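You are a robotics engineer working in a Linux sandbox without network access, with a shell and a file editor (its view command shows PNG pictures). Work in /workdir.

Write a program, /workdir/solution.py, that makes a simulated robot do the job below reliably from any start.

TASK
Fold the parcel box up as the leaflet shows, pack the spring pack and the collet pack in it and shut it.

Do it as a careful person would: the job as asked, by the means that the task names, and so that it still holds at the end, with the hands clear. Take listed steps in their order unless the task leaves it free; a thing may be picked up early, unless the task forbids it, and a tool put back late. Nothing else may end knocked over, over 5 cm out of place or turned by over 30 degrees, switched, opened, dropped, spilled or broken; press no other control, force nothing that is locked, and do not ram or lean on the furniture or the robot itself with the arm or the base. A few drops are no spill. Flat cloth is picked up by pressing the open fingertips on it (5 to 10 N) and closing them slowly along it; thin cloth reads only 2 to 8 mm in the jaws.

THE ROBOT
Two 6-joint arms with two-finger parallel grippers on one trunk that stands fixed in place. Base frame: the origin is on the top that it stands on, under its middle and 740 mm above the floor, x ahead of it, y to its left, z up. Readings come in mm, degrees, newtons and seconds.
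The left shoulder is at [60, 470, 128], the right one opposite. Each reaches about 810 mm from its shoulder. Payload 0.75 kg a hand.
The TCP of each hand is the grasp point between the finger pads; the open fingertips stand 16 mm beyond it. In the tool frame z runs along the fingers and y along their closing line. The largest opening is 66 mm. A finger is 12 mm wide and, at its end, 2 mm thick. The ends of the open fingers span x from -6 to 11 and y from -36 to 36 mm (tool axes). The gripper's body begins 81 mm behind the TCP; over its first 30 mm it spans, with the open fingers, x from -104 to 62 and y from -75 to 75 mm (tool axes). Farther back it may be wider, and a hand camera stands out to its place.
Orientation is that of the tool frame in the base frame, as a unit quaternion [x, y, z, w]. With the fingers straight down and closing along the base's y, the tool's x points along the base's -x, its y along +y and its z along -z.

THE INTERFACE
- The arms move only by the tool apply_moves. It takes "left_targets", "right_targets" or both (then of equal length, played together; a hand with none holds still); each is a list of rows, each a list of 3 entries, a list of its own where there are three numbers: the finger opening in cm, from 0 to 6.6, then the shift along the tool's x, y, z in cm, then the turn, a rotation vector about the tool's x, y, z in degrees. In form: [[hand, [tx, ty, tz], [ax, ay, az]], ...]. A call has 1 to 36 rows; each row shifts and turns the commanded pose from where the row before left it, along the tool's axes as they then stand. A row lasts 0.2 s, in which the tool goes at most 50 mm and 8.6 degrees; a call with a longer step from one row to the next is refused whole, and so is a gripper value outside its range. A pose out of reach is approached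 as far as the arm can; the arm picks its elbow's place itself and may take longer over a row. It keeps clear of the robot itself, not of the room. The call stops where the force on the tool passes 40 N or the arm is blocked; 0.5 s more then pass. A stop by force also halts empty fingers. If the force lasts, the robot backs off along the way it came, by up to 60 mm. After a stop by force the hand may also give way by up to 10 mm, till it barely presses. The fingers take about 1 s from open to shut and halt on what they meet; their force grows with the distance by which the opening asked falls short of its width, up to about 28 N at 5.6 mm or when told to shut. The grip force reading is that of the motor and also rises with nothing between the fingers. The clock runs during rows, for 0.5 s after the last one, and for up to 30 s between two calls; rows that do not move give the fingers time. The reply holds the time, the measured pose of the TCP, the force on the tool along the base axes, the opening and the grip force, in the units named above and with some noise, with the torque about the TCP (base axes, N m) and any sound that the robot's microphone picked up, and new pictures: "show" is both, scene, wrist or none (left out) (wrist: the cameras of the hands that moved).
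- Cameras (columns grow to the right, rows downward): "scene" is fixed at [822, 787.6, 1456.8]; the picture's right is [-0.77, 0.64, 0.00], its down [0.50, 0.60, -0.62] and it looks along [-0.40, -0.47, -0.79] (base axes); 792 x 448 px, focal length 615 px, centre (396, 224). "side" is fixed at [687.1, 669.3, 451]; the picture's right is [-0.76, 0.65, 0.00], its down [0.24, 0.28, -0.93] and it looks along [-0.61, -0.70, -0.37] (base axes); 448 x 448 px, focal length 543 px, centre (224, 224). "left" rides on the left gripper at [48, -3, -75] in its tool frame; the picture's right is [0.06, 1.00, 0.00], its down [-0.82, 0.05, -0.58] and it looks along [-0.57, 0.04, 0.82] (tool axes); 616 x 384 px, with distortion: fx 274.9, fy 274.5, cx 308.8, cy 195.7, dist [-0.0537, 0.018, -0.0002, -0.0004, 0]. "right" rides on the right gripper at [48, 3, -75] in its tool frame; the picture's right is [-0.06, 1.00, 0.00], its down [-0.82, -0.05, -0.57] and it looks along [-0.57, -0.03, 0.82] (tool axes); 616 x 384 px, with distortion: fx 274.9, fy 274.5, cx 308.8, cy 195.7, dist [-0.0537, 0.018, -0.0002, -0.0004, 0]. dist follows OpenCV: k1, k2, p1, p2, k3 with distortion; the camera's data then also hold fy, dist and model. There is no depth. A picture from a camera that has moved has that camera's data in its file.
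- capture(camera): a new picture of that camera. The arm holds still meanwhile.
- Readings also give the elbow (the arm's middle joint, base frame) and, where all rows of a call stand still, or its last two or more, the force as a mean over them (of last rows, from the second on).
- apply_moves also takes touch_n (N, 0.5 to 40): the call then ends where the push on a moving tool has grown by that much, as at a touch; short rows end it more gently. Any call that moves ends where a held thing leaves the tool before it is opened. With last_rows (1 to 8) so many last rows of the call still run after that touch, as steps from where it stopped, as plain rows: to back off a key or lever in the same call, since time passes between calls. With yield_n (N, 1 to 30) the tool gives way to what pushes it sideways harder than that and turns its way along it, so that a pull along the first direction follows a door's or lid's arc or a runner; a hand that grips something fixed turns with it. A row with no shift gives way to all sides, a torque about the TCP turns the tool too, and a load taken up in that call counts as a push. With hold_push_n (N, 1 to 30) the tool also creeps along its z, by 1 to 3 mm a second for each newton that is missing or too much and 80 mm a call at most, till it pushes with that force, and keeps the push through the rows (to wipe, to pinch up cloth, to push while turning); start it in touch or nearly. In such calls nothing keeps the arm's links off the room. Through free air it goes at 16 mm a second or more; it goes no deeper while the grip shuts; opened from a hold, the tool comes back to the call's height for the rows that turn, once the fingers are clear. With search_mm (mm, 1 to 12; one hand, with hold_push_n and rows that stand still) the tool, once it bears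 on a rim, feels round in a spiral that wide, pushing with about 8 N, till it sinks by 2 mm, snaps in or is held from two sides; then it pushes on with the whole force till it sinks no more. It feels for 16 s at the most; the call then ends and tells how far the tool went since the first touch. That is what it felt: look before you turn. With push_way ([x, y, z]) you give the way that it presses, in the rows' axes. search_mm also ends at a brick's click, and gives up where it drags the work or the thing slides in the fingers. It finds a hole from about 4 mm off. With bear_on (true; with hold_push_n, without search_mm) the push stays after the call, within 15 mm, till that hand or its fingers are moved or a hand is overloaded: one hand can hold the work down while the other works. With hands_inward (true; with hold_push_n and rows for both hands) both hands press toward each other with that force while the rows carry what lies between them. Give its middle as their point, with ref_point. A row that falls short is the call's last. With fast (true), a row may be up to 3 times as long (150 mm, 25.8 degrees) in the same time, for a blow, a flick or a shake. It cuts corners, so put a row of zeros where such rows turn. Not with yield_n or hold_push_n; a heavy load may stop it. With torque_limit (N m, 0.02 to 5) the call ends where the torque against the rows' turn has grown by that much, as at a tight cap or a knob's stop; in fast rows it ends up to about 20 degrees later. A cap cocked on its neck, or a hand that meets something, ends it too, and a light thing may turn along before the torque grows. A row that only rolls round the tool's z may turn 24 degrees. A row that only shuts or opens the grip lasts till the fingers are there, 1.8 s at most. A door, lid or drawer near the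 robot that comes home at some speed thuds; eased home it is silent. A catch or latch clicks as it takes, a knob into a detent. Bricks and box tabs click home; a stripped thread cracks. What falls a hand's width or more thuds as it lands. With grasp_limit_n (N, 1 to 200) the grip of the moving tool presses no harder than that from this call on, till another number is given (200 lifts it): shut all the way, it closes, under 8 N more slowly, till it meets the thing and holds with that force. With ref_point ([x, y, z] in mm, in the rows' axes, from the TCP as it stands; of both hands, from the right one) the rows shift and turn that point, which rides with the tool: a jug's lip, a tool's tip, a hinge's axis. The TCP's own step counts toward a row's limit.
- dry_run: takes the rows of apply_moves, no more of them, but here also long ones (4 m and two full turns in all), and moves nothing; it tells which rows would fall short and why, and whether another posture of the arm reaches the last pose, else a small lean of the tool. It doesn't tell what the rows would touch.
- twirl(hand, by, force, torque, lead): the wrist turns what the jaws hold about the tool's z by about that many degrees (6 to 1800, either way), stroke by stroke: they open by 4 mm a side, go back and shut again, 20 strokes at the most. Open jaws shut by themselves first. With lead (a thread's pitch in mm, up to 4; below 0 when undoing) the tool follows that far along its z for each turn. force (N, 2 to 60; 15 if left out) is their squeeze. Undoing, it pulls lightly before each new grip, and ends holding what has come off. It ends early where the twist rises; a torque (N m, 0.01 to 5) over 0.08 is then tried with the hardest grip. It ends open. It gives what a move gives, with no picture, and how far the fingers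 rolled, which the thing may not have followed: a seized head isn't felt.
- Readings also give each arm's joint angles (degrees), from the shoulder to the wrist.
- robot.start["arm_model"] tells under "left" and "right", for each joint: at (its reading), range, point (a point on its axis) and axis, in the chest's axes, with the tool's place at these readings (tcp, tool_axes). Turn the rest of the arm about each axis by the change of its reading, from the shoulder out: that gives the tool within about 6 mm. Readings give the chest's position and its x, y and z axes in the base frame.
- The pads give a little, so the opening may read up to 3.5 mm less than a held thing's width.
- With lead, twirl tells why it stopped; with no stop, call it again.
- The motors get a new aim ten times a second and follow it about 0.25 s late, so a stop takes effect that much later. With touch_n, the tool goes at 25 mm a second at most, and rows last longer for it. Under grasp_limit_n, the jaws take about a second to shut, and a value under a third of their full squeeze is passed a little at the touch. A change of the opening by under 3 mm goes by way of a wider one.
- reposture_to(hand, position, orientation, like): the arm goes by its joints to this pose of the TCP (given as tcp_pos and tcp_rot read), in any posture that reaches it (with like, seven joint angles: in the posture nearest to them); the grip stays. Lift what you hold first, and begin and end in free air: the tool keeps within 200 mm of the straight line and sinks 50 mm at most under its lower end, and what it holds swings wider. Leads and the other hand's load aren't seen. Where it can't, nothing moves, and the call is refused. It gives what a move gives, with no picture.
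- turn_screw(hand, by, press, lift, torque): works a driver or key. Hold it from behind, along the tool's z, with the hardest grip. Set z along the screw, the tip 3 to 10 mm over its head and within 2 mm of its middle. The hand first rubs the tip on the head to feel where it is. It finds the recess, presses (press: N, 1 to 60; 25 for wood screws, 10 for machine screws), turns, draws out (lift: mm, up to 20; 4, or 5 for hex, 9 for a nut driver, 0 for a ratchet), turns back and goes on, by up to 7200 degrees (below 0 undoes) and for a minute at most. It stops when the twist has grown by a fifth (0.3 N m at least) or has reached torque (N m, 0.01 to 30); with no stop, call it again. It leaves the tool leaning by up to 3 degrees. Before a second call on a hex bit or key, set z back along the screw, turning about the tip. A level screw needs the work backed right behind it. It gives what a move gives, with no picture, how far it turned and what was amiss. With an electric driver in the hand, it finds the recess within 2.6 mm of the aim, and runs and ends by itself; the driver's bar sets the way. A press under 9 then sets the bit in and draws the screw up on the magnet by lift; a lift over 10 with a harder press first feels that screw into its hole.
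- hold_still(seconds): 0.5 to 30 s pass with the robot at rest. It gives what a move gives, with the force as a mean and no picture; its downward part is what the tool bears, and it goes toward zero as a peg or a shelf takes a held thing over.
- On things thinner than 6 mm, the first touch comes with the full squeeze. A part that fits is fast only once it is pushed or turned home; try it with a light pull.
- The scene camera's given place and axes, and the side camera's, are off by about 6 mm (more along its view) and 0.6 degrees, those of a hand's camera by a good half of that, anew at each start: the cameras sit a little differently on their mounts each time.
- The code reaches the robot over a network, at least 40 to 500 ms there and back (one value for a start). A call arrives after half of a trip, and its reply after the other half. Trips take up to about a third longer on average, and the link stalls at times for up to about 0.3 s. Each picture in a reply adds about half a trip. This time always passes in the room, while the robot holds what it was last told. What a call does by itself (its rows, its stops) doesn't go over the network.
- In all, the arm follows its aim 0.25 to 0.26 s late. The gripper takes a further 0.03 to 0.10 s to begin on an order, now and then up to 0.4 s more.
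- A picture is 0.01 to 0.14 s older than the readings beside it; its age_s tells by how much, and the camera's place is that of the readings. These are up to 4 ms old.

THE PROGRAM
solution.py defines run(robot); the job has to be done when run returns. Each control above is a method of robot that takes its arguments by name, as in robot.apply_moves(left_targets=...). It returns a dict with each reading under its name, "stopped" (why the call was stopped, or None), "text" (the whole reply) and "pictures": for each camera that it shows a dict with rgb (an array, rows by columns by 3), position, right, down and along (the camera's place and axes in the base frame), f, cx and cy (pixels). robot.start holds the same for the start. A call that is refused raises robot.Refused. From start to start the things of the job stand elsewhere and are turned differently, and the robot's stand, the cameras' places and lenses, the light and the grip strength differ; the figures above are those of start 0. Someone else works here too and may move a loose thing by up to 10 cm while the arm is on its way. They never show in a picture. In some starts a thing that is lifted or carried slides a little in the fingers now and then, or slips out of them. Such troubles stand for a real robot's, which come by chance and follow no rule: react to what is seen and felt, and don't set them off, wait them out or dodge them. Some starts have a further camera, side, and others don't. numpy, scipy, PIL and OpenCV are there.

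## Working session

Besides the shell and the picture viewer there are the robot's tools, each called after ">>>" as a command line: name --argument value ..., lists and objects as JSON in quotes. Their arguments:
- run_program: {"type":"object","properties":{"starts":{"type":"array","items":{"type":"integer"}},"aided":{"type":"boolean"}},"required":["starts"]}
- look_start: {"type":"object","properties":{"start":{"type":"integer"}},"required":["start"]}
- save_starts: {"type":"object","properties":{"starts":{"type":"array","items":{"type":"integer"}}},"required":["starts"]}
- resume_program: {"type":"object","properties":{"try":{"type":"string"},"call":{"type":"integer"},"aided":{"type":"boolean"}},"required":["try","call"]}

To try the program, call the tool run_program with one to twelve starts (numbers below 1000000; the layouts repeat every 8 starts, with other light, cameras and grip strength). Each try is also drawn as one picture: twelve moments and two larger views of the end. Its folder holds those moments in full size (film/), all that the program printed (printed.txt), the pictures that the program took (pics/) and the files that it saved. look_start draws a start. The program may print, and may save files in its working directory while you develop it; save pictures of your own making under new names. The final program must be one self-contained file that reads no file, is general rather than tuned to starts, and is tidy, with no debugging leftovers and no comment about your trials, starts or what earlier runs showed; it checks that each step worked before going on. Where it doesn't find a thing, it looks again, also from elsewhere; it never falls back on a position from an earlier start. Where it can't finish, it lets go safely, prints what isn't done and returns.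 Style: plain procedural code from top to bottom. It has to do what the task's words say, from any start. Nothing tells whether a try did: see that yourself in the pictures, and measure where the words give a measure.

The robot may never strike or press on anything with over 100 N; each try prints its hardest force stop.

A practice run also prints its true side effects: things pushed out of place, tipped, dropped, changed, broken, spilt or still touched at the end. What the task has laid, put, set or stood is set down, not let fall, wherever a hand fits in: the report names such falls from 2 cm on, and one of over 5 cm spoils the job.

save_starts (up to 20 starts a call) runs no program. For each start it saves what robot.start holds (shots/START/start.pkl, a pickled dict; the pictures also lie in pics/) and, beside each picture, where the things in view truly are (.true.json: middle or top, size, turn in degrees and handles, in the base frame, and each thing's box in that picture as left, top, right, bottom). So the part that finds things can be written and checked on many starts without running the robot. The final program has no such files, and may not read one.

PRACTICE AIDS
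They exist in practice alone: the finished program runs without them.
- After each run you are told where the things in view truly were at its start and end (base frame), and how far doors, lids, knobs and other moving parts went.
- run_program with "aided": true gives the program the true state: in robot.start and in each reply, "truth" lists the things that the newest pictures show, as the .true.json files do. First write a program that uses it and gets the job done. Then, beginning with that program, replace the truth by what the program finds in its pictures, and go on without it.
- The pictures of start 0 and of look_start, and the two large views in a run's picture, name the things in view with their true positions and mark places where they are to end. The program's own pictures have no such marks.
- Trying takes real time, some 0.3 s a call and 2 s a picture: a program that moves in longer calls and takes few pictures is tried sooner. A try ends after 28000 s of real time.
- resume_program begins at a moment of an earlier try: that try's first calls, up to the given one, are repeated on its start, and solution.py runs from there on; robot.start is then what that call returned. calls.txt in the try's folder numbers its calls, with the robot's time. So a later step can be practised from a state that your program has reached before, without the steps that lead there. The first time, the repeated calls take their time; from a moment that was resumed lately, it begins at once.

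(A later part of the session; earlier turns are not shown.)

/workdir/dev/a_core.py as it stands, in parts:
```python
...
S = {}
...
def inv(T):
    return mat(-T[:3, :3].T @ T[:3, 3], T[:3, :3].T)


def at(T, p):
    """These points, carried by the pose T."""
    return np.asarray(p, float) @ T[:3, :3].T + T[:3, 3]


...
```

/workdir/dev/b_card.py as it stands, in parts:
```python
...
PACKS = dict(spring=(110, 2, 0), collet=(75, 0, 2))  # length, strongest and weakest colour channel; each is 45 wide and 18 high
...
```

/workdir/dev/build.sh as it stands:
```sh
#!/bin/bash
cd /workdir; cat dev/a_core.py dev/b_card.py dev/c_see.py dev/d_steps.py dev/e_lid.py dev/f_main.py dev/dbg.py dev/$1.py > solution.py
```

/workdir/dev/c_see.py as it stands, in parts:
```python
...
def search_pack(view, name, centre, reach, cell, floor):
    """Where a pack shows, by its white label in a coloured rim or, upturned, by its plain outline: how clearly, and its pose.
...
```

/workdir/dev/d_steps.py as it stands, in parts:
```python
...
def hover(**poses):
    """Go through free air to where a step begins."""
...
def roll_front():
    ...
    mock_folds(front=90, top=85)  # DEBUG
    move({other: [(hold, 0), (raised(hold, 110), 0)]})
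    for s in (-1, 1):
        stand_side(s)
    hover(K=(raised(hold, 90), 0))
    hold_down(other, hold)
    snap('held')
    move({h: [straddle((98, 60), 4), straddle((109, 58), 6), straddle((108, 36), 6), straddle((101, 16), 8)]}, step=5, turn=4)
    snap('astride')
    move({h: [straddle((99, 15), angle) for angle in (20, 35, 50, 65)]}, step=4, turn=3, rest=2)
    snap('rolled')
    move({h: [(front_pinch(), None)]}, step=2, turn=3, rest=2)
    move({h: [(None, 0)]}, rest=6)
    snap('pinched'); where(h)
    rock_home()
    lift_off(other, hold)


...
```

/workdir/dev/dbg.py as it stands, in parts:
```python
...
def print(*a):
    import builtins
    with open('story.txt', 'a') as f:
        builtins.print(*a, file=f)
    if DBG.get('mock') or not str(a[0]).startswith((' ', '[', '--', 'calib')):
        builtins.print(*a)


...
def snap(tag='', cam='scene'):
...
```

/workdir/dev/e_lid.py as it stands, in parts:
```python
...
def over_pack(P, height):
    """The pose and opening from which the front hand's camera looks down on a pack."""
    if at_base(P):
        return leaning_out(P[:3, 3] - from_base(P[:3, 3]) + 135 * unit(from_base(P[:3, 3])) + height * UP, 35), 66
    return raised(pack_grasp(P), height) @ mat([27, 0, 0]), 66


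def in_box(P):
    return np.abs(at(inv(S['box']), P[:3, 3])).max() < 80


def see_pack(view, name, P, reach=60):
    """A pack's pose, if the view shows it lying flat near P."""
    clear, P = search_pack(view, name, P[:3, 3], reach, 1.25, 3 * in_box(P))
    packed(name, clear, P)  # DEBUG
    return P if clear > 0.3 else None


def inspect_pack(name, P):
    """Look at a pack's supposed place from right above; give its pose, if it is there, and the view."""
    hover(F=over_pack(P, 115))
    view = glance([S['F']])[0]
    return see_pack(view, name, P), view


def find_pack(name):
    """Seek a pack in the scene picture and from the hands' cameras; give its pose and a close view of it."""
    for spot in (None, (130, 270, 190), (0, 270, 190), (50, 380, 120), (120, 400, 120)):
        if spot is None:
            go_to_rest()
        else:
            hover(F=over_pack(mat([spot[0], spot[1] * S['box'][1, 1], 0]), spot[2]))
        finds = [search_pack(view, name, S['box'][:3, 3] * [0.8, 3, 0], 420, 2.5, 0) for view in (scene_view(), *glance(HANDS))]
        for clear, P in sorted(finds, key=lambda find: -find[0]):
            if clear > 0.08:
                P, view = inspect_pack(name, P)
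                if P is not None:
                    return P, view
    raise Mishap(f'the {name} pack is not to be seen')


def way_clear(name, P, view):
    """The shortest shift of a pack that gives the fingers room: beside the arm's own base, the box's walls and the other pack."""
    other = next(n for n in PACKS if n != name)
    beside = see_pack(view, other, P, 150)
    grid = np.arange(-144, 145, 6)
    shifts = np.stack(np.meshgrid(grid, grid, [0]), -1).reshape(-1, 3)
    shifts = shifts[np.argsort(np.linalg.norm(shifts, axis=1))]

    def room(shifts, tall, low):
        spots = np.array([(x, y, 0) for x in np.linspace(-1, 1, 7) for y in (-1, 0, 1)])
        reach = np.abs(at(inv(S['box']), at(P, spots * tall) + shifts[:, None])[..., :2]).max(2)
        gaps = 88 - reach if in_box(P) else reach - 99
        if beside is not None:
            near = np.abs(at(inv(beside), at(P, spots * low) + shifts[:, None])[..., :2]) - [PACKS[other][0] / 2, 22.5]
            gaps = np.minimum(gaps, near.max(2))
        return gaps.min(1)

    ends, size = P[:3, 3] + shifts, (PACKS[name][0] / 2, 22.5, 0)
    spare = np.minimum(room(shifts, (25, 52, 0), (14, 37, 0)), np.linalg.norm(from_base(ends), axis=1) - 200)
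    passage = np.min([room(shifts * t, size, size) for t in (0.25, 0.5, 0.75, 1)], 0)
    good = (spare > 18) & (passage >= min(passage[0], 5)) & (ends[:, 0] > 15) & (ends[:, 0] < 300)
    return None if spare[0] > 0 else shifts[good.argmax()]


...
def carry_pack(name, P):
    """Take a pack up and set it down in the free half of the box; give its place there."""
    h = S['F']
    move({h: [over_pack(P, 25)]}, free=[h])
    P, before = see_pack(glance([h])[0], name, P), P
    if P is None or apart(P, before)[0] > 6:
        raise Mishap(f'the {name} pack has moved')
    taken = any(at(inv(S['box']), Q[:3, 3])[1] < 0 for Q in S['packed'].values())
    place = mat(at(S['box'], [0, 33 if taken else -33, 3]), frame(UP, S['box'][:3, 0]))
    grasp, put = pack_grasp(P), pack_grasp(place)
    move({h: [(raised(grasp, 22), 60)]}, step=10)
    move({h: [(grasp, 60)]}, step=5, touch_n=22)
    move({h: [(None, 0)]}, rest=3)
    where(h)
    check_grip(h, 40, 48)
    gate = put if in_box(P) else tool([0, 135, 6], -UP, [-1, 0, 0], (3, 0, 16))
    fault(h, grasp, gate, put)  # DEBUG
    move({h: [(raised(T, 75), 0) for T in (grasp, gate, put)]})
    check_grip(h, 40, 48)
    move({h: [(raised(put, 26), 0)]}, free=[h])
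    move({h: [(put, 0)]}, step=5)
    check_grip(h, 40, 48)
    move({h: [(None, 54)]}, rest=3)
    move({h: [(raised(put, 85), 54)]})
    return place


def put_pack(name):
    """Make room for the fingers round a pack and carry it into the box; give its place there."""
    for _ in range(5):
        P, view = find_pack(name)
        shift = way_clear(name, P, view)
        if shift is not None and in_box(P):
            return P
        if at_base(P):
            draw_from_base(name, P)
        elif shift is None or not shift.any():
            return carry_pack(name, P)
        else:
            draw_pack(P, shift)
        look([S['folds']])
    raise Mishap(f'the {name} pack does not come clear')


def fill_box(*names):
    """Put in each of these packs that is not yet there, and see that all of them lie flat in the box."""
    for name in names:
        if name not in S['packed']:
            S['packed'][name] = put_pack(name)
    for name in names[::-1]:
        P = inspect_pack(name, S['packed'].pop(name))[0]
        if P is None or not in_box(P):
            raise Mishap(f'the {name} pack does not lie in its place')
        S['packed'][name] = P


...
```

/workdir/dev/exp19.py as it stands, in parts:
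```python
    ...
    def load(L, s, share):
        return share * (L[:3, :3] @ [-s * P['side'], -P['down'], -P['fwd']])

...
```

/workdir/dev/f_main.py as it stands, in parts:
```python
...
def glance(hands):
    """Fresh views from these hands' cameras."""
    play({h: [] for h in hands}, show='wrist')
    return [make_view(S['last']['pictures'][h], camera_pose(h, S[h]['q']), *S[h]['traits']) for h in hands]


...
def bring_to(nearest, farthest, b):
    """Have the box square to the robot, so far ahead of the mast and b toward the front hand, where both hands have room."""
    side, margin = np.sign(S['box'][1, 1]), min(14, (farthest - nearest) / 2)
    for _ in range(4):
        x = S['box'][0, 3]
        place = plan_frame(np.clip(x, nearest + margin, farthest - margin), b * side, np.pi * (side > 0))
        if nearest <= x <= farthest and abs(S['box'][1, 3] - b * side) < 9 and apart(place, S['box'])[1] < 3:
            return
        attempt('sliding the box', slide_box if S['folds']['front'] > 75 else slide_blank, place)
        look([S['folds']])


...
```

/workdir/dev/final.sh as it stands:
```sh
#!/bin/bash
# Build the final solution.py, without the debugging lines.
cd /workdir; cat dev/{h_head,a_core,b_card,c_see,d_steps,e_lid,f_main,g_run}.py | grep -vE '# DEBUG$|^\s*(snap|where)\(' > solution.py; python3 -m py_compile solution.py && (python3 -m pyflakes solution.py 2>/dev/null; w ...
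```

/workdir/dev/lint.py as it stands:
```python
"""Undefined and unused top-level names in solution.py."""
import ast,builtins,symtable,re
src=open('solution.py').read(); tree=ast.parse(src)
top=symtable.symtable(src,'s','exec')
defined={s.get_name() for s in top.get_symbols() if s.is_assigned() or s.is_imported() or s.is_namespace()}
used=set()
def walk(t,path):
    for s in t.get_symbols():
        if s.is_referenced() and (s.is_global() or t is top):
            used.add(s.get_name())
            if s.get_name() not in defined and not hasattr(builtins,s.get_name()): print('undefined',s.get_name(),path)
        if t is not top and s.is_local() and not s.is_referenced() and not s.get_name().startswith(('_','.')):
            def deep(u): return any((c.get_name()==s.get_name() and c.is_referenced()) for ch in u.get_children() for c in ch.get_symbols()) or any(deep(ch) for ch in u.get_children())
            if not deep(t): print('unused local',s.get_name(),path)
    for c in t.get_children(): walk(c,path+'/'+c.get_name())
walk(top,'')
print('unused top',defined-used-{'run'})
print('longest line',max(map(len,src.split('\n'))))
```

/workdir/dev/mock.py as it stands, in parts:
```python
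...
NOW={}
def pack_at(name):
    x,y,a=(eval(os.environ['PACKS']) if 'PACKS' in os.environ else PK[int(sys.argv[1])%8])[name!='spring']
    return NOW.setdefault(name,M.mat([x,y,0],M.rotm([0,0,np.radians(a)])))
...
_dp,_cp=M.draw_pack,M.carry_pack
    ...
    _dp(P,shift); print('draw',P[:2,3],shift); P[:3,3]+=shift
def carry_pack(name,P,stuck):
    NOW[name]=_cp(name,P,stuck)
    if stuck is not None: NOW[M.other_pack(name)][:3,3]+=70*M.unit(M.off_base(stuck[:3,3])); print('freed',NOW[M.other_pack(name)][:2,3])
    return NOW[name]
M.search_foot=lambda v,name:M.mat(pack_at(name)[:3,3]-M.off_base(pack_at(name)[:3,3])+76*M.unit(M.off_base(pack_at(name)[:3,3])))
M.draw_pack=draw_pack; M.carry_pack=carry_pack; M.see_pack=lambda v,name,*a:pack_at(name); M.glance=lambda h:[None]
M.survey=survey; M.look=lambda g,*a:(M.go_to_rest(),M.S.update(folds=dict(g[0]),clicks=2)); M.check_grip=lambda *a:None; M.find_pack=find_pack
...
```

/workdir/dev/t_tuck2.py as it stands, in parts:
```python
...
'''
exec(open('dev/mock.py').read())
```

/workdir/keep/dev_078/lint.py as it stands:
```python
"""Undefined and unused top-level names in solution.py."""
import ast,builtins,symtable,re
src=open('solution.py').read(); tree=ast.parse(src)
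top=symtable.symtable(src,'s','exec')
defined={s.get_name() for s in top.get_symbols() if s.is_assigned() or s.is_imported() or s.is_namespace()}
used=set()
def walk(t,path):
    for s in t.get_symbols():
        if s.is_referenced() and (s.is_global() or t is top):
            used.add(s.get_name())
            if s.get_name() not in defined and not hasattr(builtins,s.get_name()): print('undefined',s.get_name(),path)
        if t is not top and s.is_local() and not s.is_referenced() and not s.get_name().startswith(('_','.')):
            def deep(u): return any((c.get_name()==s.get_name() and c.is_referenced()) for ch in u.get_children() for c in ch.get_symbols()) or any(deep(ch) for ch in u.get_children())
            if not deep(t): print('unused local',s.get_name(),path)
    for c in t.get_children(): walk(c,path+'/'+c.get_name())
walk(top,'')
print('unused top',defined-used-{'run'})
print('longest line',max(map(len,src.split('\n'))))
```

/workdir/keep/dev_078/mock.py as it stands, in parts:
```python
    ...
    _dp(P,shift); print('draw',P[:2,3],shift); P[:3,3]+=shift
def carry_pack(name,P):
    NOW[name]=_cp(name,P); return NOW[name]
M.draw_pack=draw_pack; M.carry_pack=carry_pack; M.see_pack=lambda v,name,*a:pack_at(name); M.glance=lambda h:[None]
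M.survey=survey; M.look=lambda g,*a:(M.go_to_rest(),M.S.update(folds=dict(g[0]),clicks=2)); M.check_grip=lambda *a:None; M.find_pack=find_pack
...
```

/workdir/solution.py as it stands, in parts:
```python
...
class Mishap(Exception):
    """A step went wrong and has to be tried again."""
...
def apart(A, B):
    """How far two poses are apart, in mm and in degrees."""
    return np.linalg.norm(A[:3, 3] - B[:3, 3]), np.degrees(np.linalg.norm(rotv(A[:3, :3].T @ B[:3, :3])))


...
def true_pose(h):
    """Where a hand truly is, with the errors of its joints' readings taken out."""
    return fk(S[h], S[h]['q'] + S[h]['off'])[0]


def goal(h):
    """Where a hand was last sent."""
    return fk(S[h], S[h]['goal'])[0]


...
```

```bash
cd /workdir; grep "collet clear" runs/086_start120/story.txt | head -5 | cut -c1-120; python3 - <<'E'
s=open('dev/e_lid.py').read()
def rep(a,b):
    global s
    assert s.count(a)==1,a
    s=s.replace(a,b)
rep('''def see_pack(view, name, P, reach=60):
    """A pack's pose, if the view shows it lying flat near P."""
    clear, P = search_pack(view, name, P[:3, 3], reach, 1.25, 3 * in_box(P))
''','''def see_pack(name, P):
    """A pack's pose, if the front hand's camera shows it lying flat near P."""
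    clear, P = search_pack(glance([S['F']])[0], name, P[:3, 3], 60, 1.25, 3 * in_box(P))
''')
rep('''    """Look at a pack's supposed place from right above; give its pose, if it is there, and the view."""
    hover(F=over_pack(P, 115))
    view = glance([S['F']])[0]
    return see_pack(view, name, P), view
''','''    """Look at a pack's supposed place from right above; give its pose, if it is there."""
    hover(F=over_pack(P, 115))
    return see_pack(name, P)
''')
rep('''cameras; give its pose and a close view of it."""''','''cameras, and give its pose."""''')
rep('''            if clear > 0.08:
                P, view = inspect_pack(name, P)
                if P is not None:
                    return P, view
''','''            P = inspect_pack(name, P) if clear > 0.08 else None
            if P is not None:
                return P
''')
rep('''def way_clear(name, P, view):''','''def way_clear(name, P, other, beside):''')
rep('''    other = next(n for n in PACKS if n != name)
    beside = see_pack(view, other, P, 150)
''','')
rep('''        gaps = 88 - reach if in_box(P) else reach - 99
        if beside is not None:
            near = np.abs(at(inv(beside), at(P, spots * low) + shifts[:, None])[..., :2]) - [PACKS[other][0] / 2, 22.5]
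            gaps = np.minimum(gaps, near.max(2))
        return gaps.min(1)
''','''        near = np.abs(at(inv(beside), at(P, spots * low) + shifts[:, None])[..., :2]) - [PACKS[other][0] / 2, 22.5]
        return np.minimum(88 - reach if in_box(P) else reach - 99, near.max(2)).min(1)
''')
rep('''see_pack(glance([h])[0], name, P), P''','''see_pack(name, P), P''')
rep('''    for _ in range(5):
        P, view = find_pack(name)
        shift = way_clear(name, P, view)
''','''    other = next(n for n in PACKS if n != name)
    beside = S['packed'][other] if other in S['packed'] else find_pack(other)
    for _ in range(5):
        P = find_pack(name)
        shift = way_clear(name, P, other, beside)
''')
rep('''inspect_pack(name, S['packed'].pop(name))[0]''','''inspect_pack(name, S['packed'].pop(name))''')
open('dev/e_lid.py','w').write(s)
E
sed -n '/^def way_clear/,/^def draw_pack/p' dev/e_lid.py
```

```text
  [326] collet clear 0.00 None None (array([217.5, 246.3,   9. ]), 161.0, 0)
  [338] collet clear 0.06 [ 43.7 399.8   0. ] 32 (array([217.5, 246.3,   9. ]), 161.0, 0)
  [350] collet clear 0.03 [154.2 156.6   0. ] 128 (array([220.5, 242.3,   9. ]), 161.0, 0)
  [369] collet clear 0.03 [151.3 159.5   0. ] 120 (array([221.4, 240.3,   9. ]), 161.0, 0)
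  [388] collet clear 0.03 [153.2 160.2   0. ] 125 (array([222.4, 238.3,   9. ]), 161.0, 0)
def way_clear(name, P, other, beside):
    """The shortest shift of a pack that gives the fingers room: beside the arm's own base, the box's walls and the other pack."""
    grid = np.arange(-144, 145, 6)
    shifts = np.stack(np.meshgrid(grid, grid, [0]), -1).reshape(-1, 3)
    shifts = shifts[np.argsort(np.linalg.norm(shifts, axis=1))]

    def room(shifts, tall, low):
        spots = np.array([(x, y, 0) for x in np.linspace(-1, 1, 7) for y in (-1, 0, 1)])
        reach = np.abs(at(inv(S['box']), at(P, spots * tall) + shifts[:, None])[..., :2]).max(2)
        near = np.abs(at(inv(beside), at(P, spots * low) + shifts[:, None])[..., :2]) - [PACKS[other][0] / 2, 22.5]
        return np.minimum(88 - reach if in_box(P) else reach - 99, near.max(2)).min(1)

    ends, size = P[:3, 3] + shifts, (PACKS[name][0] / 2, 22.5, 0)
    spare = np.minimum(room(shifts, (25, 52, 0), (14, 37, 0)), np.linalg.norm(from_base(ends), axis=1) - 200)
    passage = np.min([room(shifts * t, size, size) for t in (0.25, 0.5, 0.75, 1)], 0)
    good = (spare > 18) & (passage >= min(passage[0], 5)) & (ends[:, 0] > 15) & (ends[:, 0] < 300)
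    return None if spare[0] > 0 else shifts[good.argmax()]


def draw_pack(P, shift):
```

```bash
cd /workdir; python3 - <<'E'
s=open('dev/mock.py').read()
a=s.index("def carry_pack(name,P,stuck):"); b=s.index("M.draw_pack=draw_pack")
s=s[:a]+"def carry_pack(name,P):\n    NOW[name]=_cp(name,P); return NOW[name]\n"+s[b:]
s=s.replace("M.see_pack=lambda v,name,*a:pack_at(name)","M.see_pack=lambda name,*a:pack_at(name)")
open('dev/mock.py','w').write(s)
E
dev/final.sh; python3 dev/lint.py | grep -v "unused local"; dev/build.sh exp10; echo "ONLY=list(range(16))" >> solution.py
for l in 0 1 2 3 4 5 6 7; do (FROM=14 python3 dev/mock.py $l 2>&1 | sed -n '/^-- 14/,$p' | grep -v "^--\|DONE" | tr '\n' ';' > /tmp/mock$l.txt) & done; wait; for l in 0 1 2 3 4 5 6 7; do echo "$l: $(cat /tmp/mock$l.txt)"; done; PACKS="((174,326,24),(217,246,161))" FROM=14 python3 dev/mock.py 0 2>&1 | sed -n '/^-- 14/,$p' | tr '\n' ';'; cp keep/final_079.py solution.py; rm -f story.txt
```

```text
1511 solution.py
unused top set()
longest line 139
0: draw [ 79. 306.] [  0 -54   0];calls 38 time 86;
1: draw [ 13. 286.] [  6 -36   0];calls 38 time 86;
2: calls 30 time 70;
3: draw [ 67. 313.] [ 18 -60   0];calls 38 time 93;
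4: draw [ 49. 296.] [  0 -48   0];calls 38 time 84;
5: draw [  4. 331.] [ 12 -78   0];draw [189. 345.] [ 36 -18   0];calls 46 time 108;
6: calls 30 time 64;
7: draw [  34. -340.] [-18  84   0];calls 38 time 87;
-- 14 packing the spring pack 0;draw [174. 326.] [60  6  0];-- 15 packing the collet pack 0;DONE;calls 38 time 85;
```

```bash
cd /workdir; for s in 112 113 114 115 116 117 118 119 121 122 123; do echo "$s: $(grep -c '^\[.*look' runs/086_start$s/story.txt) looks; minq $(grep -o 'look q[0-9.]*' runs/086_start$s/story.txt | cut -c7- | sort -n | head -3 | tr '\n' ' ') calib $(grep -o '^calibrated [0-9]' runs/086_start$s/story.txt) | $(awk '/^-- /{if(n>1)printf "%s:%d ",k,n; k=$2; n=0} /^\[.*look/{n++} END{if(n>1)printf "%s:%d ",k,n}' runs/086_start$s/story.txt)"; done; python3 - <<'E'
import pickle,cv2,numpy as np
L=pickle.load(open('/workdir/runs/086_start120/log.pkl','rb'))['log']
ims=[]
for i in (187,189,191,228,230,233):
    l=L[i]; im=cv2.imdecode(l['r']['pictures']['scene']['rgb'],1)
    th={t['name']:t.get('now') for t in l['r']['truth']}
    print(i,l['tag'],{k[11:]:v for k,v in th.items() if 'wall' in k or 'front ear' in k})
for i in (186,188,190,192,227,229,231,232):
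    l=L[i]; B=np.linalg.inv(l['box']); T=B@l['left']['true']; g=l['r'].get('left_grip_width')
    if g: print(i,[(T@[3,s*g/2,16,1])[:3].round().tolist() for s in (1,-1)],l['r']['left_wrist_force'],g)
E
```

```text
112: 24 looks; minq 0.47 0.48 0.51  calib calibrated 7 | 0:2 1:2 2:2 10:2 14:2 
113: 26 looks; minq 0.52 0.54 0.55  calib calibrated 7 | 0:3 1:2 2:2 10:2 11:2 14:2 
114: 25 looks; minq 0.49 0.52 0.53  calib calibrated 7 | 0:2 1:2 2:2 7:2 10:2 14:2 
115: 25 looks; minq 0.41 0.46 0.51  calib calibrated 7 | 0:2 1:2 2:2 10:2 14:2 15:2 
116: 26 looks; minq 0.44 0.46 0.48  calib calibrated 7 | 0:4 1:2 2:2 10:2 14:2 
117: 26 looks; minq 0.43 0.47 0.47  calib calibrated 7 | 0:2 1:2 2:2 10:2 14:3 15:2 
118: 25 looks; minq 0.52 0.52 0.55  calib calibrated 7 | 0:2 1:2 2:2 10:2 11:2 14:2 
119: 25 looks; minq 0.57 0.57 0.58  calib calibrated 7 | 0:2 1:2 2:2 10:2 11:2 15:2 
121: 27 looks; minq 0.52 0.55 0.58  calib calibrated 7 | 0:5 1:2 2:2 10:2 14:2 
122: 25 looks; minq 0.49 0.49 0.54  calib calibrated 7 | 0:2 1:2 2:2 7:2 10:2 11:2 
123: 25 looks; minq 0.39 0.46 0.51  calib calibrated 7 | 0:2 1:2 2:2 10:2 14:2 15:2 
187 held {'inner wall': -0.5, 'wall top': 92.5, 'front wall': 87.9, 'back wall': 0.1, 'left front ear': 89.5, 'right front ear': 89.5}
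189 astride {'inner wall': -3.7, 'wall top': 93.5, 'back wall': 0.1, 'front wall': 87.2, 'left front ear': 134.1, 'right front ear': 132.5}
191 rolled {'inner wall': -3.6, 'wall top': 94.2, 'back wall': 0.1, 'front wall': 90.6, 'left front ear': 141.4, 'right front ear': 139.6}
228 held {'inner wall': 1.9, 'wall top': 84.2, 'front wall': 89.8, 'back wall': 0.1, 'left front ear': 89.6, 'right front ear': 89.6}
230 astride {'wall top': 95.4, 'inner wall': 7.3, 'front wall': 86.6, 'back wall': 0.1, 'right front ear': 89.4, 'left front ear': 89.4}
233 rolled {'inner wall': 57.2, 'front wall': 88.8, 'wall top': 97.0, 'back wall': 0.1, 'left front ear': 89.5, 'right front ear': 89.5}
186 [[-1.0, 93.0, 56.0], [-1.0, 52.0, 59.0]] [0.5, -0.3, 14.9] 41.7
188 [[-0.0, 80.0, 57.0], [0.0, 33.0, 94.0]] [-1.6, -8.8, 31.1] 59.4
190 [[0.0, 76.0, 55.0], [0.0, 51.0, 60.0]] [-4.6, 5.6, 28.3] 25.2
192 [[0.0, 84.0, 55.0], [0.0, 60.0, 58.0]] [-4.5, 2.4, 29.2] 23.8
227 [[-1.0, 95.0, 56.0], [-1.0, 54.0, 59.0]] [0.0, 0.5, 18.2] 41.7
229 [[-3.0, 101.0, 15.0], [-4.0, 49.0, 48.0]] [3.1, -8.9, -1.3] 61.0
231 [[-2.0, 100.0, 13.0], [-2.0, 71.0, 16.0]] [3.7, -8.6, 1.8] 29.5
232 [[-2.0, 98.0, 16.0], [-2.0, 69.0, 18.0]] [-2.1, 10.5, 3.3] 29.1
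```

```bash
cd /workdir; for s in 121 116 113; do sed -n '/^-- 0 /,/^-- 1 /p' runs/086_start$s/story.txt | grep "look" | cut -c1-120; echo; done; sed -n '/^def slide_blank/,/^def /p' dev/d_steps.py; python3 - <<'E'
import pickle,glob,numpy as np
o=[]
for f in sorted(glob.glob('/workdir/runs/086_*/log.pkl')+glob.glob('/workdir/runs/078_*/log.pkl')):
    L=pickle.load(open(f,'rb'))['log']; h='left' if L[-1]['box'][1,1]>0 else 'right'
    o+=[round(np.linalg.norm((l[h]['true']-l[h]['aim'])[:3,3])) for l in L if l['tag']=='astride']
print(o)
E
```

```text
[22] t=70 look q0.69 [190.7 -22.1] err[-0.2  0.1 -0.1] moved[8.  2.8 6.4] |
[33] t=90 look q0.69 [186.3 -24.2] err[0.  0.4 0.1] moved[3.3 0.4 4.1] |
[44] t=110 look q0.69 [185.5 -24.7] err[ 0.2  0.2 -0. ] moved[2.3 0.1 3.5] |
[55] t=130 look q0.70 [184.  -25.6] err[-0.3  0.3 -0.1] moved[ 1.3 -0.9  2.9] |
[74] t=185 look q0.69 [184.2 -26.4] err[-0.2  0.2 -0.1] moved[ 0.3 -1.   0.1] s+:68 |

[22] t=72 look q0.59 [183.8 -26. ] err[ 0.2  0.3 -0. ] moved[ 0.7 -1.3  6.6] |
[33] t=93 look q0.62 [184.3 -27.1] err[-0.  -0.1 -0.2] moved[ 1.3 -2.   5.1] |
[44] t=115 look q0.69 [182.6 -27.1] err[-0.  -0.2 -0.1] moved[-0.3 -2.   2.4] |
[63] t=171 look q0.67 [181.9 -28.6] err[-0.1  0.1 -0.1] moved[-0.7 -1.5  0.4] s+:68 |

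[22] t=63 look q0.70 [188.4 -23.5] err[ 0.2  0.4 -0.1] moved[5.2 1.1 4.1] |
[33] t=80 look q0.70 [184.1 -25.2] err[0.2 0.4 0.2] moved[ 0.9 -0.6  1.2] |
[52] t=129 look q0.70 [183.6 -26.4] err[0.  0.1 0. ] moved[-0.5 -1.4  0.1] s+:69 |

def slide_blank(to):
    """Slide the blank along the bench with both hands pressed on it."""
    def holds():
        return {S['F']: holding_pose(S['F'], 0, 20, 12), S['K']: holding_pose(S['K'], 0, -225, 12)}

    hover(**{role: (raised(holds()[S[role]], 90), 40) for role in 'FK'})
    move({h: [(raised(T, 12), 40)] for h, T in holds().items()}, free=HANDS)
    move({h: [(T, 40), (pressed(h, T, -12 * UP), 40)] for h, T in holds().items()}, step=8)
    S['box'], drag = blend(S['box'], to, 1.12), {h: np.zeros(3) for h in HANDS}
    for _ in range(3):
        move({h: [(mat(drag[h]) @ pressed(h, T, -12 * UP), 40)] for h, T in holds().items()}, step=10, turn=2, rest=2)
        drag = {h: drag[h] + (T - true_pose(h))[:3, 3] * [1, 1, 0] for h, T in holds().items()}
    snap('slid')
    move({h: [(raised(T, 5), 40)] for h, T in holds().items()}, step=4)
    move({h: [(raised(T, 90), 40)] for h, T in holds().items()})
    S['box'] = to


def fold_ear(s, e):
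[6, 6, 6, 6, 6, 3, 5, 6, 4, 5, 7, 5, 7, 5, 4, 4, 6, 6, 4, 51, 5, 5, 6, 5]
```

```bash
cd /workdir; python3 - <<'E'
s=open('dev/d_steps.py').read()
a="    snap('astride')\n"
assert s.count(a)==1
s=s.replace(a,a+"""    if apart(true_pose(h), goal(h))[0] > 20:
        raise Mishap('the outer finger has not come down beside the front wall')
""")
open('dev/d_steps.py','w').write(s)
s=open('dev/f_main.py').read()
a="    for _ in range(4):\n        x = S['box'][0, 3]"
assert s.count(a)==1
s=s.replace(a,"    for _ in range(6):\n        x = S['box'][0, 3]")
open('dev/f_main.py','w').write(s)
E
dev/build.sh exp10; echo "ONLY=[14,15]" >> solution.py
```

```text
(no output)
```

>>> run_program --starts '[120,117,119]' --aided true

```text
start 120: the program ran to its end; ended at 197 s after 68 calls; force stops 0; side effects: none; picture: runs/087_start120/film.png
truly, at the start (base frame, mm): parcel box middle [166.0, -2.0, 2.0], turned 174.0 degrees; spring pack middle [79.0, 306.0, 9.0], turned -155.0 degrees; parcel box inside top [165.0, -4.0, 3.0], turned 174.0 degrees; collet pack middle [216.0, 252.0, 9.0], turned 161.0 degrees; parcel box left lid wing middle [249.0, -256.0, 2.0], turned to 0.0 degrees (shut 90.0, open 0.0); parcel box lid flap middle [130.0, -355.0, 2.0], turned to 0.0 degrees (shut 90.0, open 0.0); parcel box lid middle [142.0, -242.0, 2.0], turned to 0.0 degrees (shut 90.0, open 0.0); parcel box left back ear middle [271.0, -136.0, 2.0], turned to 0.0 degrees (shut 90.0, open 0.0); parcel box inner wall middle [184.0, 180.0, 2.0], turned to -0.0 degrees (shut 90.0, open 0.0)
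truly, at the end (base frame, mm): parcel box middle [166.0, -2.0, 2.0], turned 174.0 degrees; spring pack middle [162.0, -36.0, 12.0], turned 173.0 degrees; parcel box inside top [165.0, -4.0, 3.0], turned 174.0 degrees; collet pack middle [170.0, 28.0, 12.0], turned 175.0 degrees; parcel box inner wall middle [184.0, 180.0, 2.0], turned to -0.0 degrees (shut 90.0, open 0.0); parcel box wall top middle [181.0, 150.0, 2.0], turned to -0.0 degrees (shut 90.0, open 0.0); parcel box lid middle [142.0, -242.0, 2.0], turned to -0.0 degrees (shut 90.0, open 0.0); parcel box front wall middle [178.0, 121.0, 2.0], turned to 0.0 degrees (shut 90.0, open 0.0); parcel box back wall middle [153.0, -125.0, 2.0], turned to 0.0 degrees (shut 90.0, open 0.0); parcel box left lid wing middle [249.0, -256.0, 2.0], turned to 0.0 degrees (shut 90.0, open 0.0); parcel box left front ear middle [295.0, 108.0, 2.0], turned to 0.0 degrees (shut 90.0, open 0.0); parcel box left back ear middle [271.0, -136.0, 2.0], turned to 0.0 degrees (shut 90.0, open 0.0); parcel box right lid wing middle [34.0, -235.0, 2.0], turned to 0.0 degrees (shut 90.0, open 0.0); parcel box right front ear middle [60.0, 132.0, 2.0], turned to 0.0 degrees (shut 90.0, open 0.0); parcel box right back ear middle [36.0, -112.0, 2.0], turned to 0.0 degrees (shut 90.0, open 0.0); parcel box lid flap middle [130.0, -355.0, 2.0], turned to -0.0 degrees (shut 90.0, open 0.0)
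truly, parts that move: parcel box left lid wing turns from 90 (shut) to 0 (open) degrees: 0 at the start, 0 to 0 on the way, 0 at the end; parcel box lid flap turns from 90 (shut) to 0 (open) degrees: 0 at the start, 0 to 0 on the way, -0 at the end; parcel box lid turns from 90 (shut) to 0 (open) degrees: 0 at the start, 0 to 0 on the way, -0 at the end; parcel box left back ear turns from 90 (shut) to 0 (open) degrees: 0 at the start, 0 to 0 on the way, 0 at the end; parcel box inner wall turns from 90 (shut) to 0 (open) degrees: -0 at the start, -0 to -0 on the way, -0 at the end; parcel box wall top turns from 90 (shut) to 0 (open) degrees: -0 at the start, -0 to -0 on the way, -0 at the end; parcel box front wall turns from 90 (shut) to 0 (open) degrees: -0 at the start, -0 to -0 on the way, 0 at the end; parcel box right lid wing turns from 90 (shut) to 0 (open) degrees: 0 at the start, 0 to 0 on the way, 0 at the end
DONE

start 117: the program ran to its end; ended at 209 s after 80 calls; force stops 0; side effects: none; picture: runs/087_start117/film.png
truly, at the start (base frame, mm): parcel box middle [212.0, 14.0, 2.0], turned -169.0 degrees; spring pack middle [4.0, 331.0, 9.0], turned 149.0 degrees; parcel box inside top [212.0, 12.0, 3.0], turned -169.0 degrees; collet pack middle [189.0, 345.0, 9.0], turned -164.0 degrees; parcel box lid flap middle [280.0, -334.0, 2.0], turned to 0.0 degrees (shut 90.0, open 0.0); parcel box inner wall middle [177.0, 193.0, 2.0], turned to -0.0 degrees (shut 90.0, open 0.0); parcel box left lid wing middle [364.0, -206.0, 2.0], turned to 0.0 degrees (shut 90.0, open 0.0); parcel box left front ear middle [304.0, 157.0, 2.0], turned to -0.0 degrees (shut 90.0, open 0.0); parcel box lid middle [258.0, -223.0, 2.0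], turned to 0.0 degrees (shut 90.0, open 0.0); parcel box wall top middle [182.0, 164.0, 2.0], turned to -0.0 degrees (shut 90.0, open 0.0); parcel box front wall middle [188.0, 135.0, 2.0], turned to -0.0 degrees (shut 90.0, open 0.0); parcel box right lid wing middle [153.0, -247.0, 2.0], turned to 0.0 degrees (shut 90.0, open 0.0); parcel box left side middle [328.0, 36.0, 2.0], turned to 0.0 degrees (shut 90.0, open 0.0); parcel box right front ear middle [72.0, 111.0, 2.0], turned to -0.0 degrees (shut 90.0, open 0.0); parcel box left back ear middle [351.0, -84.0, 2.0], turned to 0.0 degrees (shut 90.0, open 0.0); parcel box back wall middle [235.0, -107.0, 2.0], turned to -0.0 degrees (shut 90.0, open 0.0)
truly, at the end (base frame, mm): parcel box middle [213.0, 12.0, 2.0], turned -169.0 degrees; spring pack middle [221.0, -19.0, 12.0], turned -169.0 degrees; parcel box inside top [213.0, 10.0, 3.0], turned -169.0 degrees; collet pack middle [207.0, 44.0, 12.0], turned -168.0 degrees; parcel box inner wall middle [179.0, 192.0, 2.0], turned to -0.0 degrees (shut 90.0, open 0.0); parcel box wall top middle [184.0, 163.0, 2.0], turned to -0.0 degrees (shut 90.0, open 0.0); parcel box lid middle [258.0, -225.0, 2.0], turned to -0.0 degrees (shut 90.0, open 0.0); parcel box front wall middle [190.0, 133.0, 2.0], turned to 0.0 degrees (shut 90.0, open 0.0); parcel box back wall middle [236.0, -109.0, 2.0], turned to 0.0 degrees (shut 90.0, open 0.0); parcel box left lid wing middle [365.0, -208.0, 2.0], turned to -0.0 degrees (shut 90.0, open 0.0); parcel box left front ear middle [306.0, 155.0, 2.0], turned to 0.0 degrees (shut 90.0, open 0.0); parcel box left back ear middle [352.0, -86.0, 2.0], turned to 0.0 degrees (shut 90.0, open 0.0); parcel box right lid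 wing middle [153.0, -249.0, 2.0], turned to 0.0 degrees (shut 90.0, open 0.0); parcel box right front ear middle [74.0, 110.0, 2.0], turned to 0.0 degrees (shut 90.0, open 0.0); parcel box right back ear middle [120.0, -130.0, 2.0], turned to 0.0 degrees (shut 90.0, open 0.0); parcel box lid flap middle [279.0, -336.0, 2.0], turned to 0.0 degrees (shut 90.0, open 0.0)
truly, parts that move: parcel box lid flap turns from 90 (shut) to 0 (open) degrees: 0 at the start, 0 to 0 on the way, 0 at the end; parcel box inner wall turns from 90 (shut) to 0 (open) degrees: -0 at the start, -0 to -0 on the way, -0 at the end; parcel box left lid wing turns from 90 (shut) to 0 (open) degrees: 0 at the start, 0 to 0 on the way, -0 at the end; parcel box left front ear turns from 90 (shut) to 0 (open) degrees: -0 at the start, -0 to -0 on the way, 0 at the end; parcel box lid turns from 90 (shut) to 0 (open) degrees: 0 at the start, 0 to 0 on the way, -0 at the end; parcel box wall top turns from 90 (shut) to 0 (open) degrees: -0 at the start, -0 to -0 on the way, -0 at the end; parcel box front wall turns from 90 (shut) to 0 (open) degrees: -0 at the start, -0 to -0 on the way, 0 at the end; parcel box right lid wing turns from 90 (shut) to 0 (open) degrees: 0 at the start, 0 to 0 on the way, 0 at the end
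DONE

start 119: the program ran to its end; ended at 207 s after 68 calls; force stops 0; side effects: none; picture: runs/087_start119/film.png
truly, at the start (base frame, mm): parcel box middle [158.0, 7.0, 2.0], turned -3.0 degrees; spring pack middle [270.0, -292.0, 9.0], turned -15.0 degrees; parcel box inside top [158.0, 8.0, 3.0], turned -3.0 degrees; collet pack middle [34.0, -340.0, 9.0], turned 22.0 degrees; parcel box lid flap middle [174.0, 361.0, 2.0], turned to 0.0 degrees (shut 90.0, open 0.0); parcel box right lid wing middle [276.0, 246.0, 2.0], turned to 0.0 degrees (shut 90.0, open 0.0); parcel box lid middle [168.0, 248.0, 2.0], turned to 0.0 degrees (shut 90.0, open 0.0); parcel box right back ear middle [281.0, 124.0, 2.0], turned to 0.0 degrees (shut 90.0, open 0.0); parcel box inner wall middle [150.0, -176.0, 2.0], turned to -0.0 degrees (shut 90.0, open 0.0); parcel box right front ear middle [270.0, -121.0, 2.0], turned to -0.0 degrees (shut 90.0, open 0.0); parcel box left lid wing middle [61.0, 256.0, 2.0], turned to 0.0 degrees (shut 90.0, open 0.0); parcel box wall top middle [151.0, -146.0, 2.0], turned to -0.0 degrees (shut 90.0, open 0.0)
truly, at the end (base frame, mm): parcel box middle [158.0, 7.0, 2.0], turned -3.0 degrees; spring pack middle [159.0, 40.0, 12.0], turned -3.0 degrees; parcel box inside top [158.0, 8.0, 3.0], turned -3.0 degrees; collet pack middle [156.0, -25.0, 12.0], turned -3.0 degrees; parcel box inner wall middle [150.0, -176.0, 2.0], turned to -0.0 degrees (shut 90.0, open 0.0); parcel box wall top middle [151.0, -146.0, 2.0], turned to -0.0 degrees (shut 90.0, open 0.0); parcel box lid middle [168.0, 248.0, 2.0], turned to -0.0 degrees (shut 90.0, open 0.0); parcel box front wall middle [152.0, -117.0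, 2.0], turned to 0.0 degrees (shut 90.0, open 0.0); parcel box back wall middle [163.0, 130.0, 2.0], turned to 0.0 degrees (shut 90.0, open 0.0); parcel box right lid wing middle [276.0, 246.0, 2.0], turned to 0.0 degrees (shut 90.0, open 0.0); parcel box right front ear middle [270.0, -121.0, 2.0], turned to 0.0 degrees (shut 90.0, open 0.0); parcel box right back ear middle [281.0, 124.0, 2.0], turned to 0.0 degrees (shut 90.0, open 0.0); parcel box left lid wing middle [61.0, 256.0, 2.0], turned to 0.0 degrees (shut 90.0, open 0.0); parcel box left front ear middle [34.0, -111.0, 2.0], turned to 0.0 degrees (shut 90.0, open 0.0); parcel box left back ear middle [45.0, 134.0, 2.0], turned to 0.0 degrees (shut 90.0, open 0.0); parcel box lid flap middle [174.0, 361.0, 2.0], turned to -0.0 degrees (shut 90.0, open 0.0)
truly, parts that move: parcel box lid flap turns from 90 (shut) to 0 (open) degrees: 0 at the start, 0 to 0 on the way, -0 at the end; parcel box right lid wing turns from 90 (shut) to 0 (open) degrees: 0 at the start, 0 to 0 on the way, 0 at the end; parcel box lid turns from 90 (shut) to 0 (open) degrees: 0 at the start, 0 to 0 on the way, -0 at the end; parcel box right back ear turns from 90 (shut) to 0 (open) degrees: 0 at the start, 0 to 0 on the way, 0 at the end; parcel box inner wall turns from 90 (shut) to 0 (open) degrees: -0 at the start, -0 to -0 on the way, -0 at the end; parcel box right front ear turns from 90 (shut) to 0 (open) degrees: -0 at the start, -0 to -0 on the way, 0 at the end; parcel box left lid wing turns from 90 (shut) to 0 (open) degrees: 0 at the start, 0 to 0 on the way, 0 at the end; parcel box wall top turns from 90 (shut) to 0 (open) degrees: -0 at the start, -0 to -0 on the way, -0 at the end
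DONE
```

```bash
cd /workdir; for s in 120 117 119; do echo == $s; cat runs/087_start$s/story.txt | cut -c1-110 | grep -v "look q\|^calib\|  [lr] at"; done
```

```text
== 120
-- 14 packing the spring pack 11
  [16] collet clear 1.05 [217.3 250.3   0. ] 160 (array([217.1, 250.4,   9. ]), 161.0, 0)
  [21] spring clear 1.12 [ 80.1 305.2   0. ] 25 (array([ 80.6, 305.6,   9. ]), -155.0, 0)
  [33] spring clear 1.14 [105.7 255.9   0. ] 25 (array([106.2, 256.4,   9. ]), -156.0, 0)
  [35] spring clear 1.22 [104.6 255.4   0. ] 25 (array([106.2, 256.4,   9. ]), -156.0, 0)
  [45] spring clear 0.93 [160.1 -37.4   3. ] 172 (array([160.5, -37.1,  12. ]), 173.0, 0)
-- 15 packing the collet pack 47
  [52] collet clear 1.04 [217.7 250.8   0. ] 160 (array([217.1, 250.4,   9. ]), 161.0, 0)
  [54] collet clear 1.18 [216.6 251.3   0. ] 160 (array([217.1, 250.4,   9. ]), 161.0, 0)
  [64] collet clear 1.16 [169.3  26.8   3. ] 175 (array([169.1,  26.8,  12. ]), 175.0, 0)
  [66] spring clear 0.91 [160.1 -37.4   3. ] 172 (array([160.5, -37.1,  12. ]), 173.0, 0)
DONE
== 117
-- 14 packing the spring pack 11
  [16] collet clear 1.30 [183.3 343.    0. ] 15 (array([183.3, 342.6,   9. ]), -164.0, 0)
  [21] spring clear 0.90 [ -2.8 329.7   0. ] 150 (array([ -1.7, 328.6,   9. ]), 149.0, 0)
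  [33] spring clear 1.06 [ 73.3 231.9   0. ] 0 (array([ 74.3, 232.6,   9. ]), 180.0, 0)
  [35] spring clear 1.15 [ 73.3 231.9   0. ] 0 (array([ 74.3, 232.6,   9. ]), 180.0, 0)
  [45] spring clear 1.05 [214.7 -21.6   3. ] 10 (array([215.3, -21.4,  12. ]), -169.0, 0)
-- 15 packing the collet pack 47
  [52] collet clear 1.30 [183.3 342.6   0. ] 15 (array([183.3, 342.6,   9. ]), -164.0, 0)
  [64] collet clear 1.22 [212.1 313.3   0. ] 15 (array([212.3, 313.6,   9. ]), -164.0, 0)
  [66] collet clear 1.37 [212.1 313.3   0. ] 15 (array([212.3, 313.6,   9. ]), -164.0, 0)
  [76] collet clear 1.49 [201.6  42.6   3. ] 12 (array([201.3,  41.6,  12. ]), -168.0, 0)
  [78] spring clear 1.04 [214.7 -21.6   3. ] 12 (array([215.3, -21.4,  12. ]), -169.0, 0)
DONE
== 119
-- 14 packing the spring pack 11
  [16] collet clear 0.96 [  30.8 -336.7    0. ] 23 (array([  31.7, -337.2,    9. ]), 22.0, 0)
  [21] spring clear 1.11 [ 266.6 -290.     0. ] 165 (array([ 267.7, -289. ,    9. ]), -15.0, 0)
  [23] spring clear 1.21 [ 266.6 -290.     0. ] 165 (array([ 267.7, -289. ,    9. ]), -15.0, 0)
  [33] spring clear 1.05 [155.6  42.7   3. ] 178 (array([156.4,  42.9,  12. ]), -3.0, 0)
-- 15 packing the collet pack 35
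  [40] collet clear 0.94 [  30.8 -336.9    0. ] 23 (array([  31.7, -337.2,    9. ]), 22.0, 0)
  [52] collet clear 0.98 [  32.  -251.4    0. ] 23 (array([  32.7, -251.2,    9. ]), 22.0, 0)
  [54] collet clear 1.21 [  30.8 -251.8    0. ] 23 (array([  32.7, -251.2,    9. ]), 22.0, 0)
  [64] collet clear 0.97 [152.8 -22.1   3. ] 178 (array([153.5, -22.1,  12. ]), -3.0, 0)
  [66] spring clear 1.03 [154.3  42.7   3. ] 178 (array([156.4,  42.9,  12. ]), -3.0, 0)
DONE
```

```bash
cd /workdir && cat dev/final.sh && dev/final.sh && python3 dev/lint.py | grep -v "unused local"; wc -l solution.py; diff solution.py keep/final_079.py
```

```text
#!/bin/bash
# Build the final solution.py, without the debugging lines.
cd /workdir; cat dev/{h_head,a_core,b_card,c_see,d_steps,e_lid,f_main,g_run}.py | grep -vE '# DEBUG$|^\s*(snap|where)\(' > solution.py; python3 -m py_compile solution.py && (python3 -m pyflakes solution.py 2>/dev/null; wc -l solution.py)
1513 solution.py
unused top set()
longest line 139
1513 solution.py
969,970d968
<     if apart(true_pose(h), goal(h))[0] > 20:
<         raise Mishap('the outer finger has not come down beside the front wall')
1131,1133c1129,1131
< def see_pack(name, P):
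<     """A pack's pose, if the front hand's camera shows it lying flat near P."""
<     clear, P = search_pack(glance([S['F']])[0], name, P[:3, 3], 60, 1.25, 3 * in_box(P))
---
> def see_pack(view, name, P, reach=60):
>     """A pack's pose, if the view shows it lying flat near P."""
>     clear, P = search_pack(view, name, P[:3, 3], reach, 1.25, 3 * in_box(P))
1138c1136
<     """Look at a pack's supposed place from right above; give its pose, if it is there."""
---
>     """Look at a pack's supposed place from right above; give its pose, if it is there, and the view."""
1140c1138,1139
<     return see_pack(name, P)
---
>     view = glance([S['F']])[0]
>     return see_pack(view, name, P), view
1144c1143
<     """Seek a pack in the scene picture and from the hands' cameras, and give its pose."""
---
>     """Seek a pack in the scene picture and from the hands' cameras; give its pose and a close view of it."""
1152,1154c1151,1154
<             P = inspect_pack(name, P) if clear > 0.08 else None
<             if P is not None:
<                 return P
---
>             if clear > 0.08:
>                 P, view = inspect_pack(name, P)
>                 if P is not None:
>                     return P, view
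1158c1158
< def way_clear(name, P, other, beside):
---
> def way_clear(name, P, view):
1159a1160,1161
>     other = next(n for n in PACKS if n != name)
>     beside = see_pack(view, other, P, 150)
1167,1168c1169,1173
<         near = np.abs(at(inv(beside), at(P, spots * low) + shifts[:, None])[..., :2]) - [PACKS[other][0] / 2, 22.5]
<         return np.minimum(88 - reach if in_box(P) else reach - 99, near.max(2)).min(1)
---
>         gaps = 88 - reach if in_box(P) else reach - 99
>         if beside is not None:
>             near = np.abs(at(inv(beside), at(P, spots * low) + shifts[:, None])[..., :2]) - [PACKS[other][0] / 2, 22.5]
>             gaps = np.minimum(gaps, near.max(2))
>         return gaps.min(1)
1215c1220
<     P, before = see_pack(name, P), P
---
>     P, before = see_pack(glance([h])[0], name, P), P
1238,1239d1242
<     other = next(n for n in PACKS if n != name)
<     beside = S['packed'][other] if other in S['packed'] else find_pack(other)
1241,1242c1244,1245
<         P = find_pack(name)
<         shift = way_clear(name, P, other, beside)
---
>         P, view = find_pack(name)
>         shift = way_clear(name, P, view)
1261c1264
<         P = inspect_pack(name, S['packed'].pop(name))
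---
>         P = inspect_pack(name, S['packed'].pop(name))[0]
1451c1454
<     for _ in range(6):
---
>     for _ in range(4):
```

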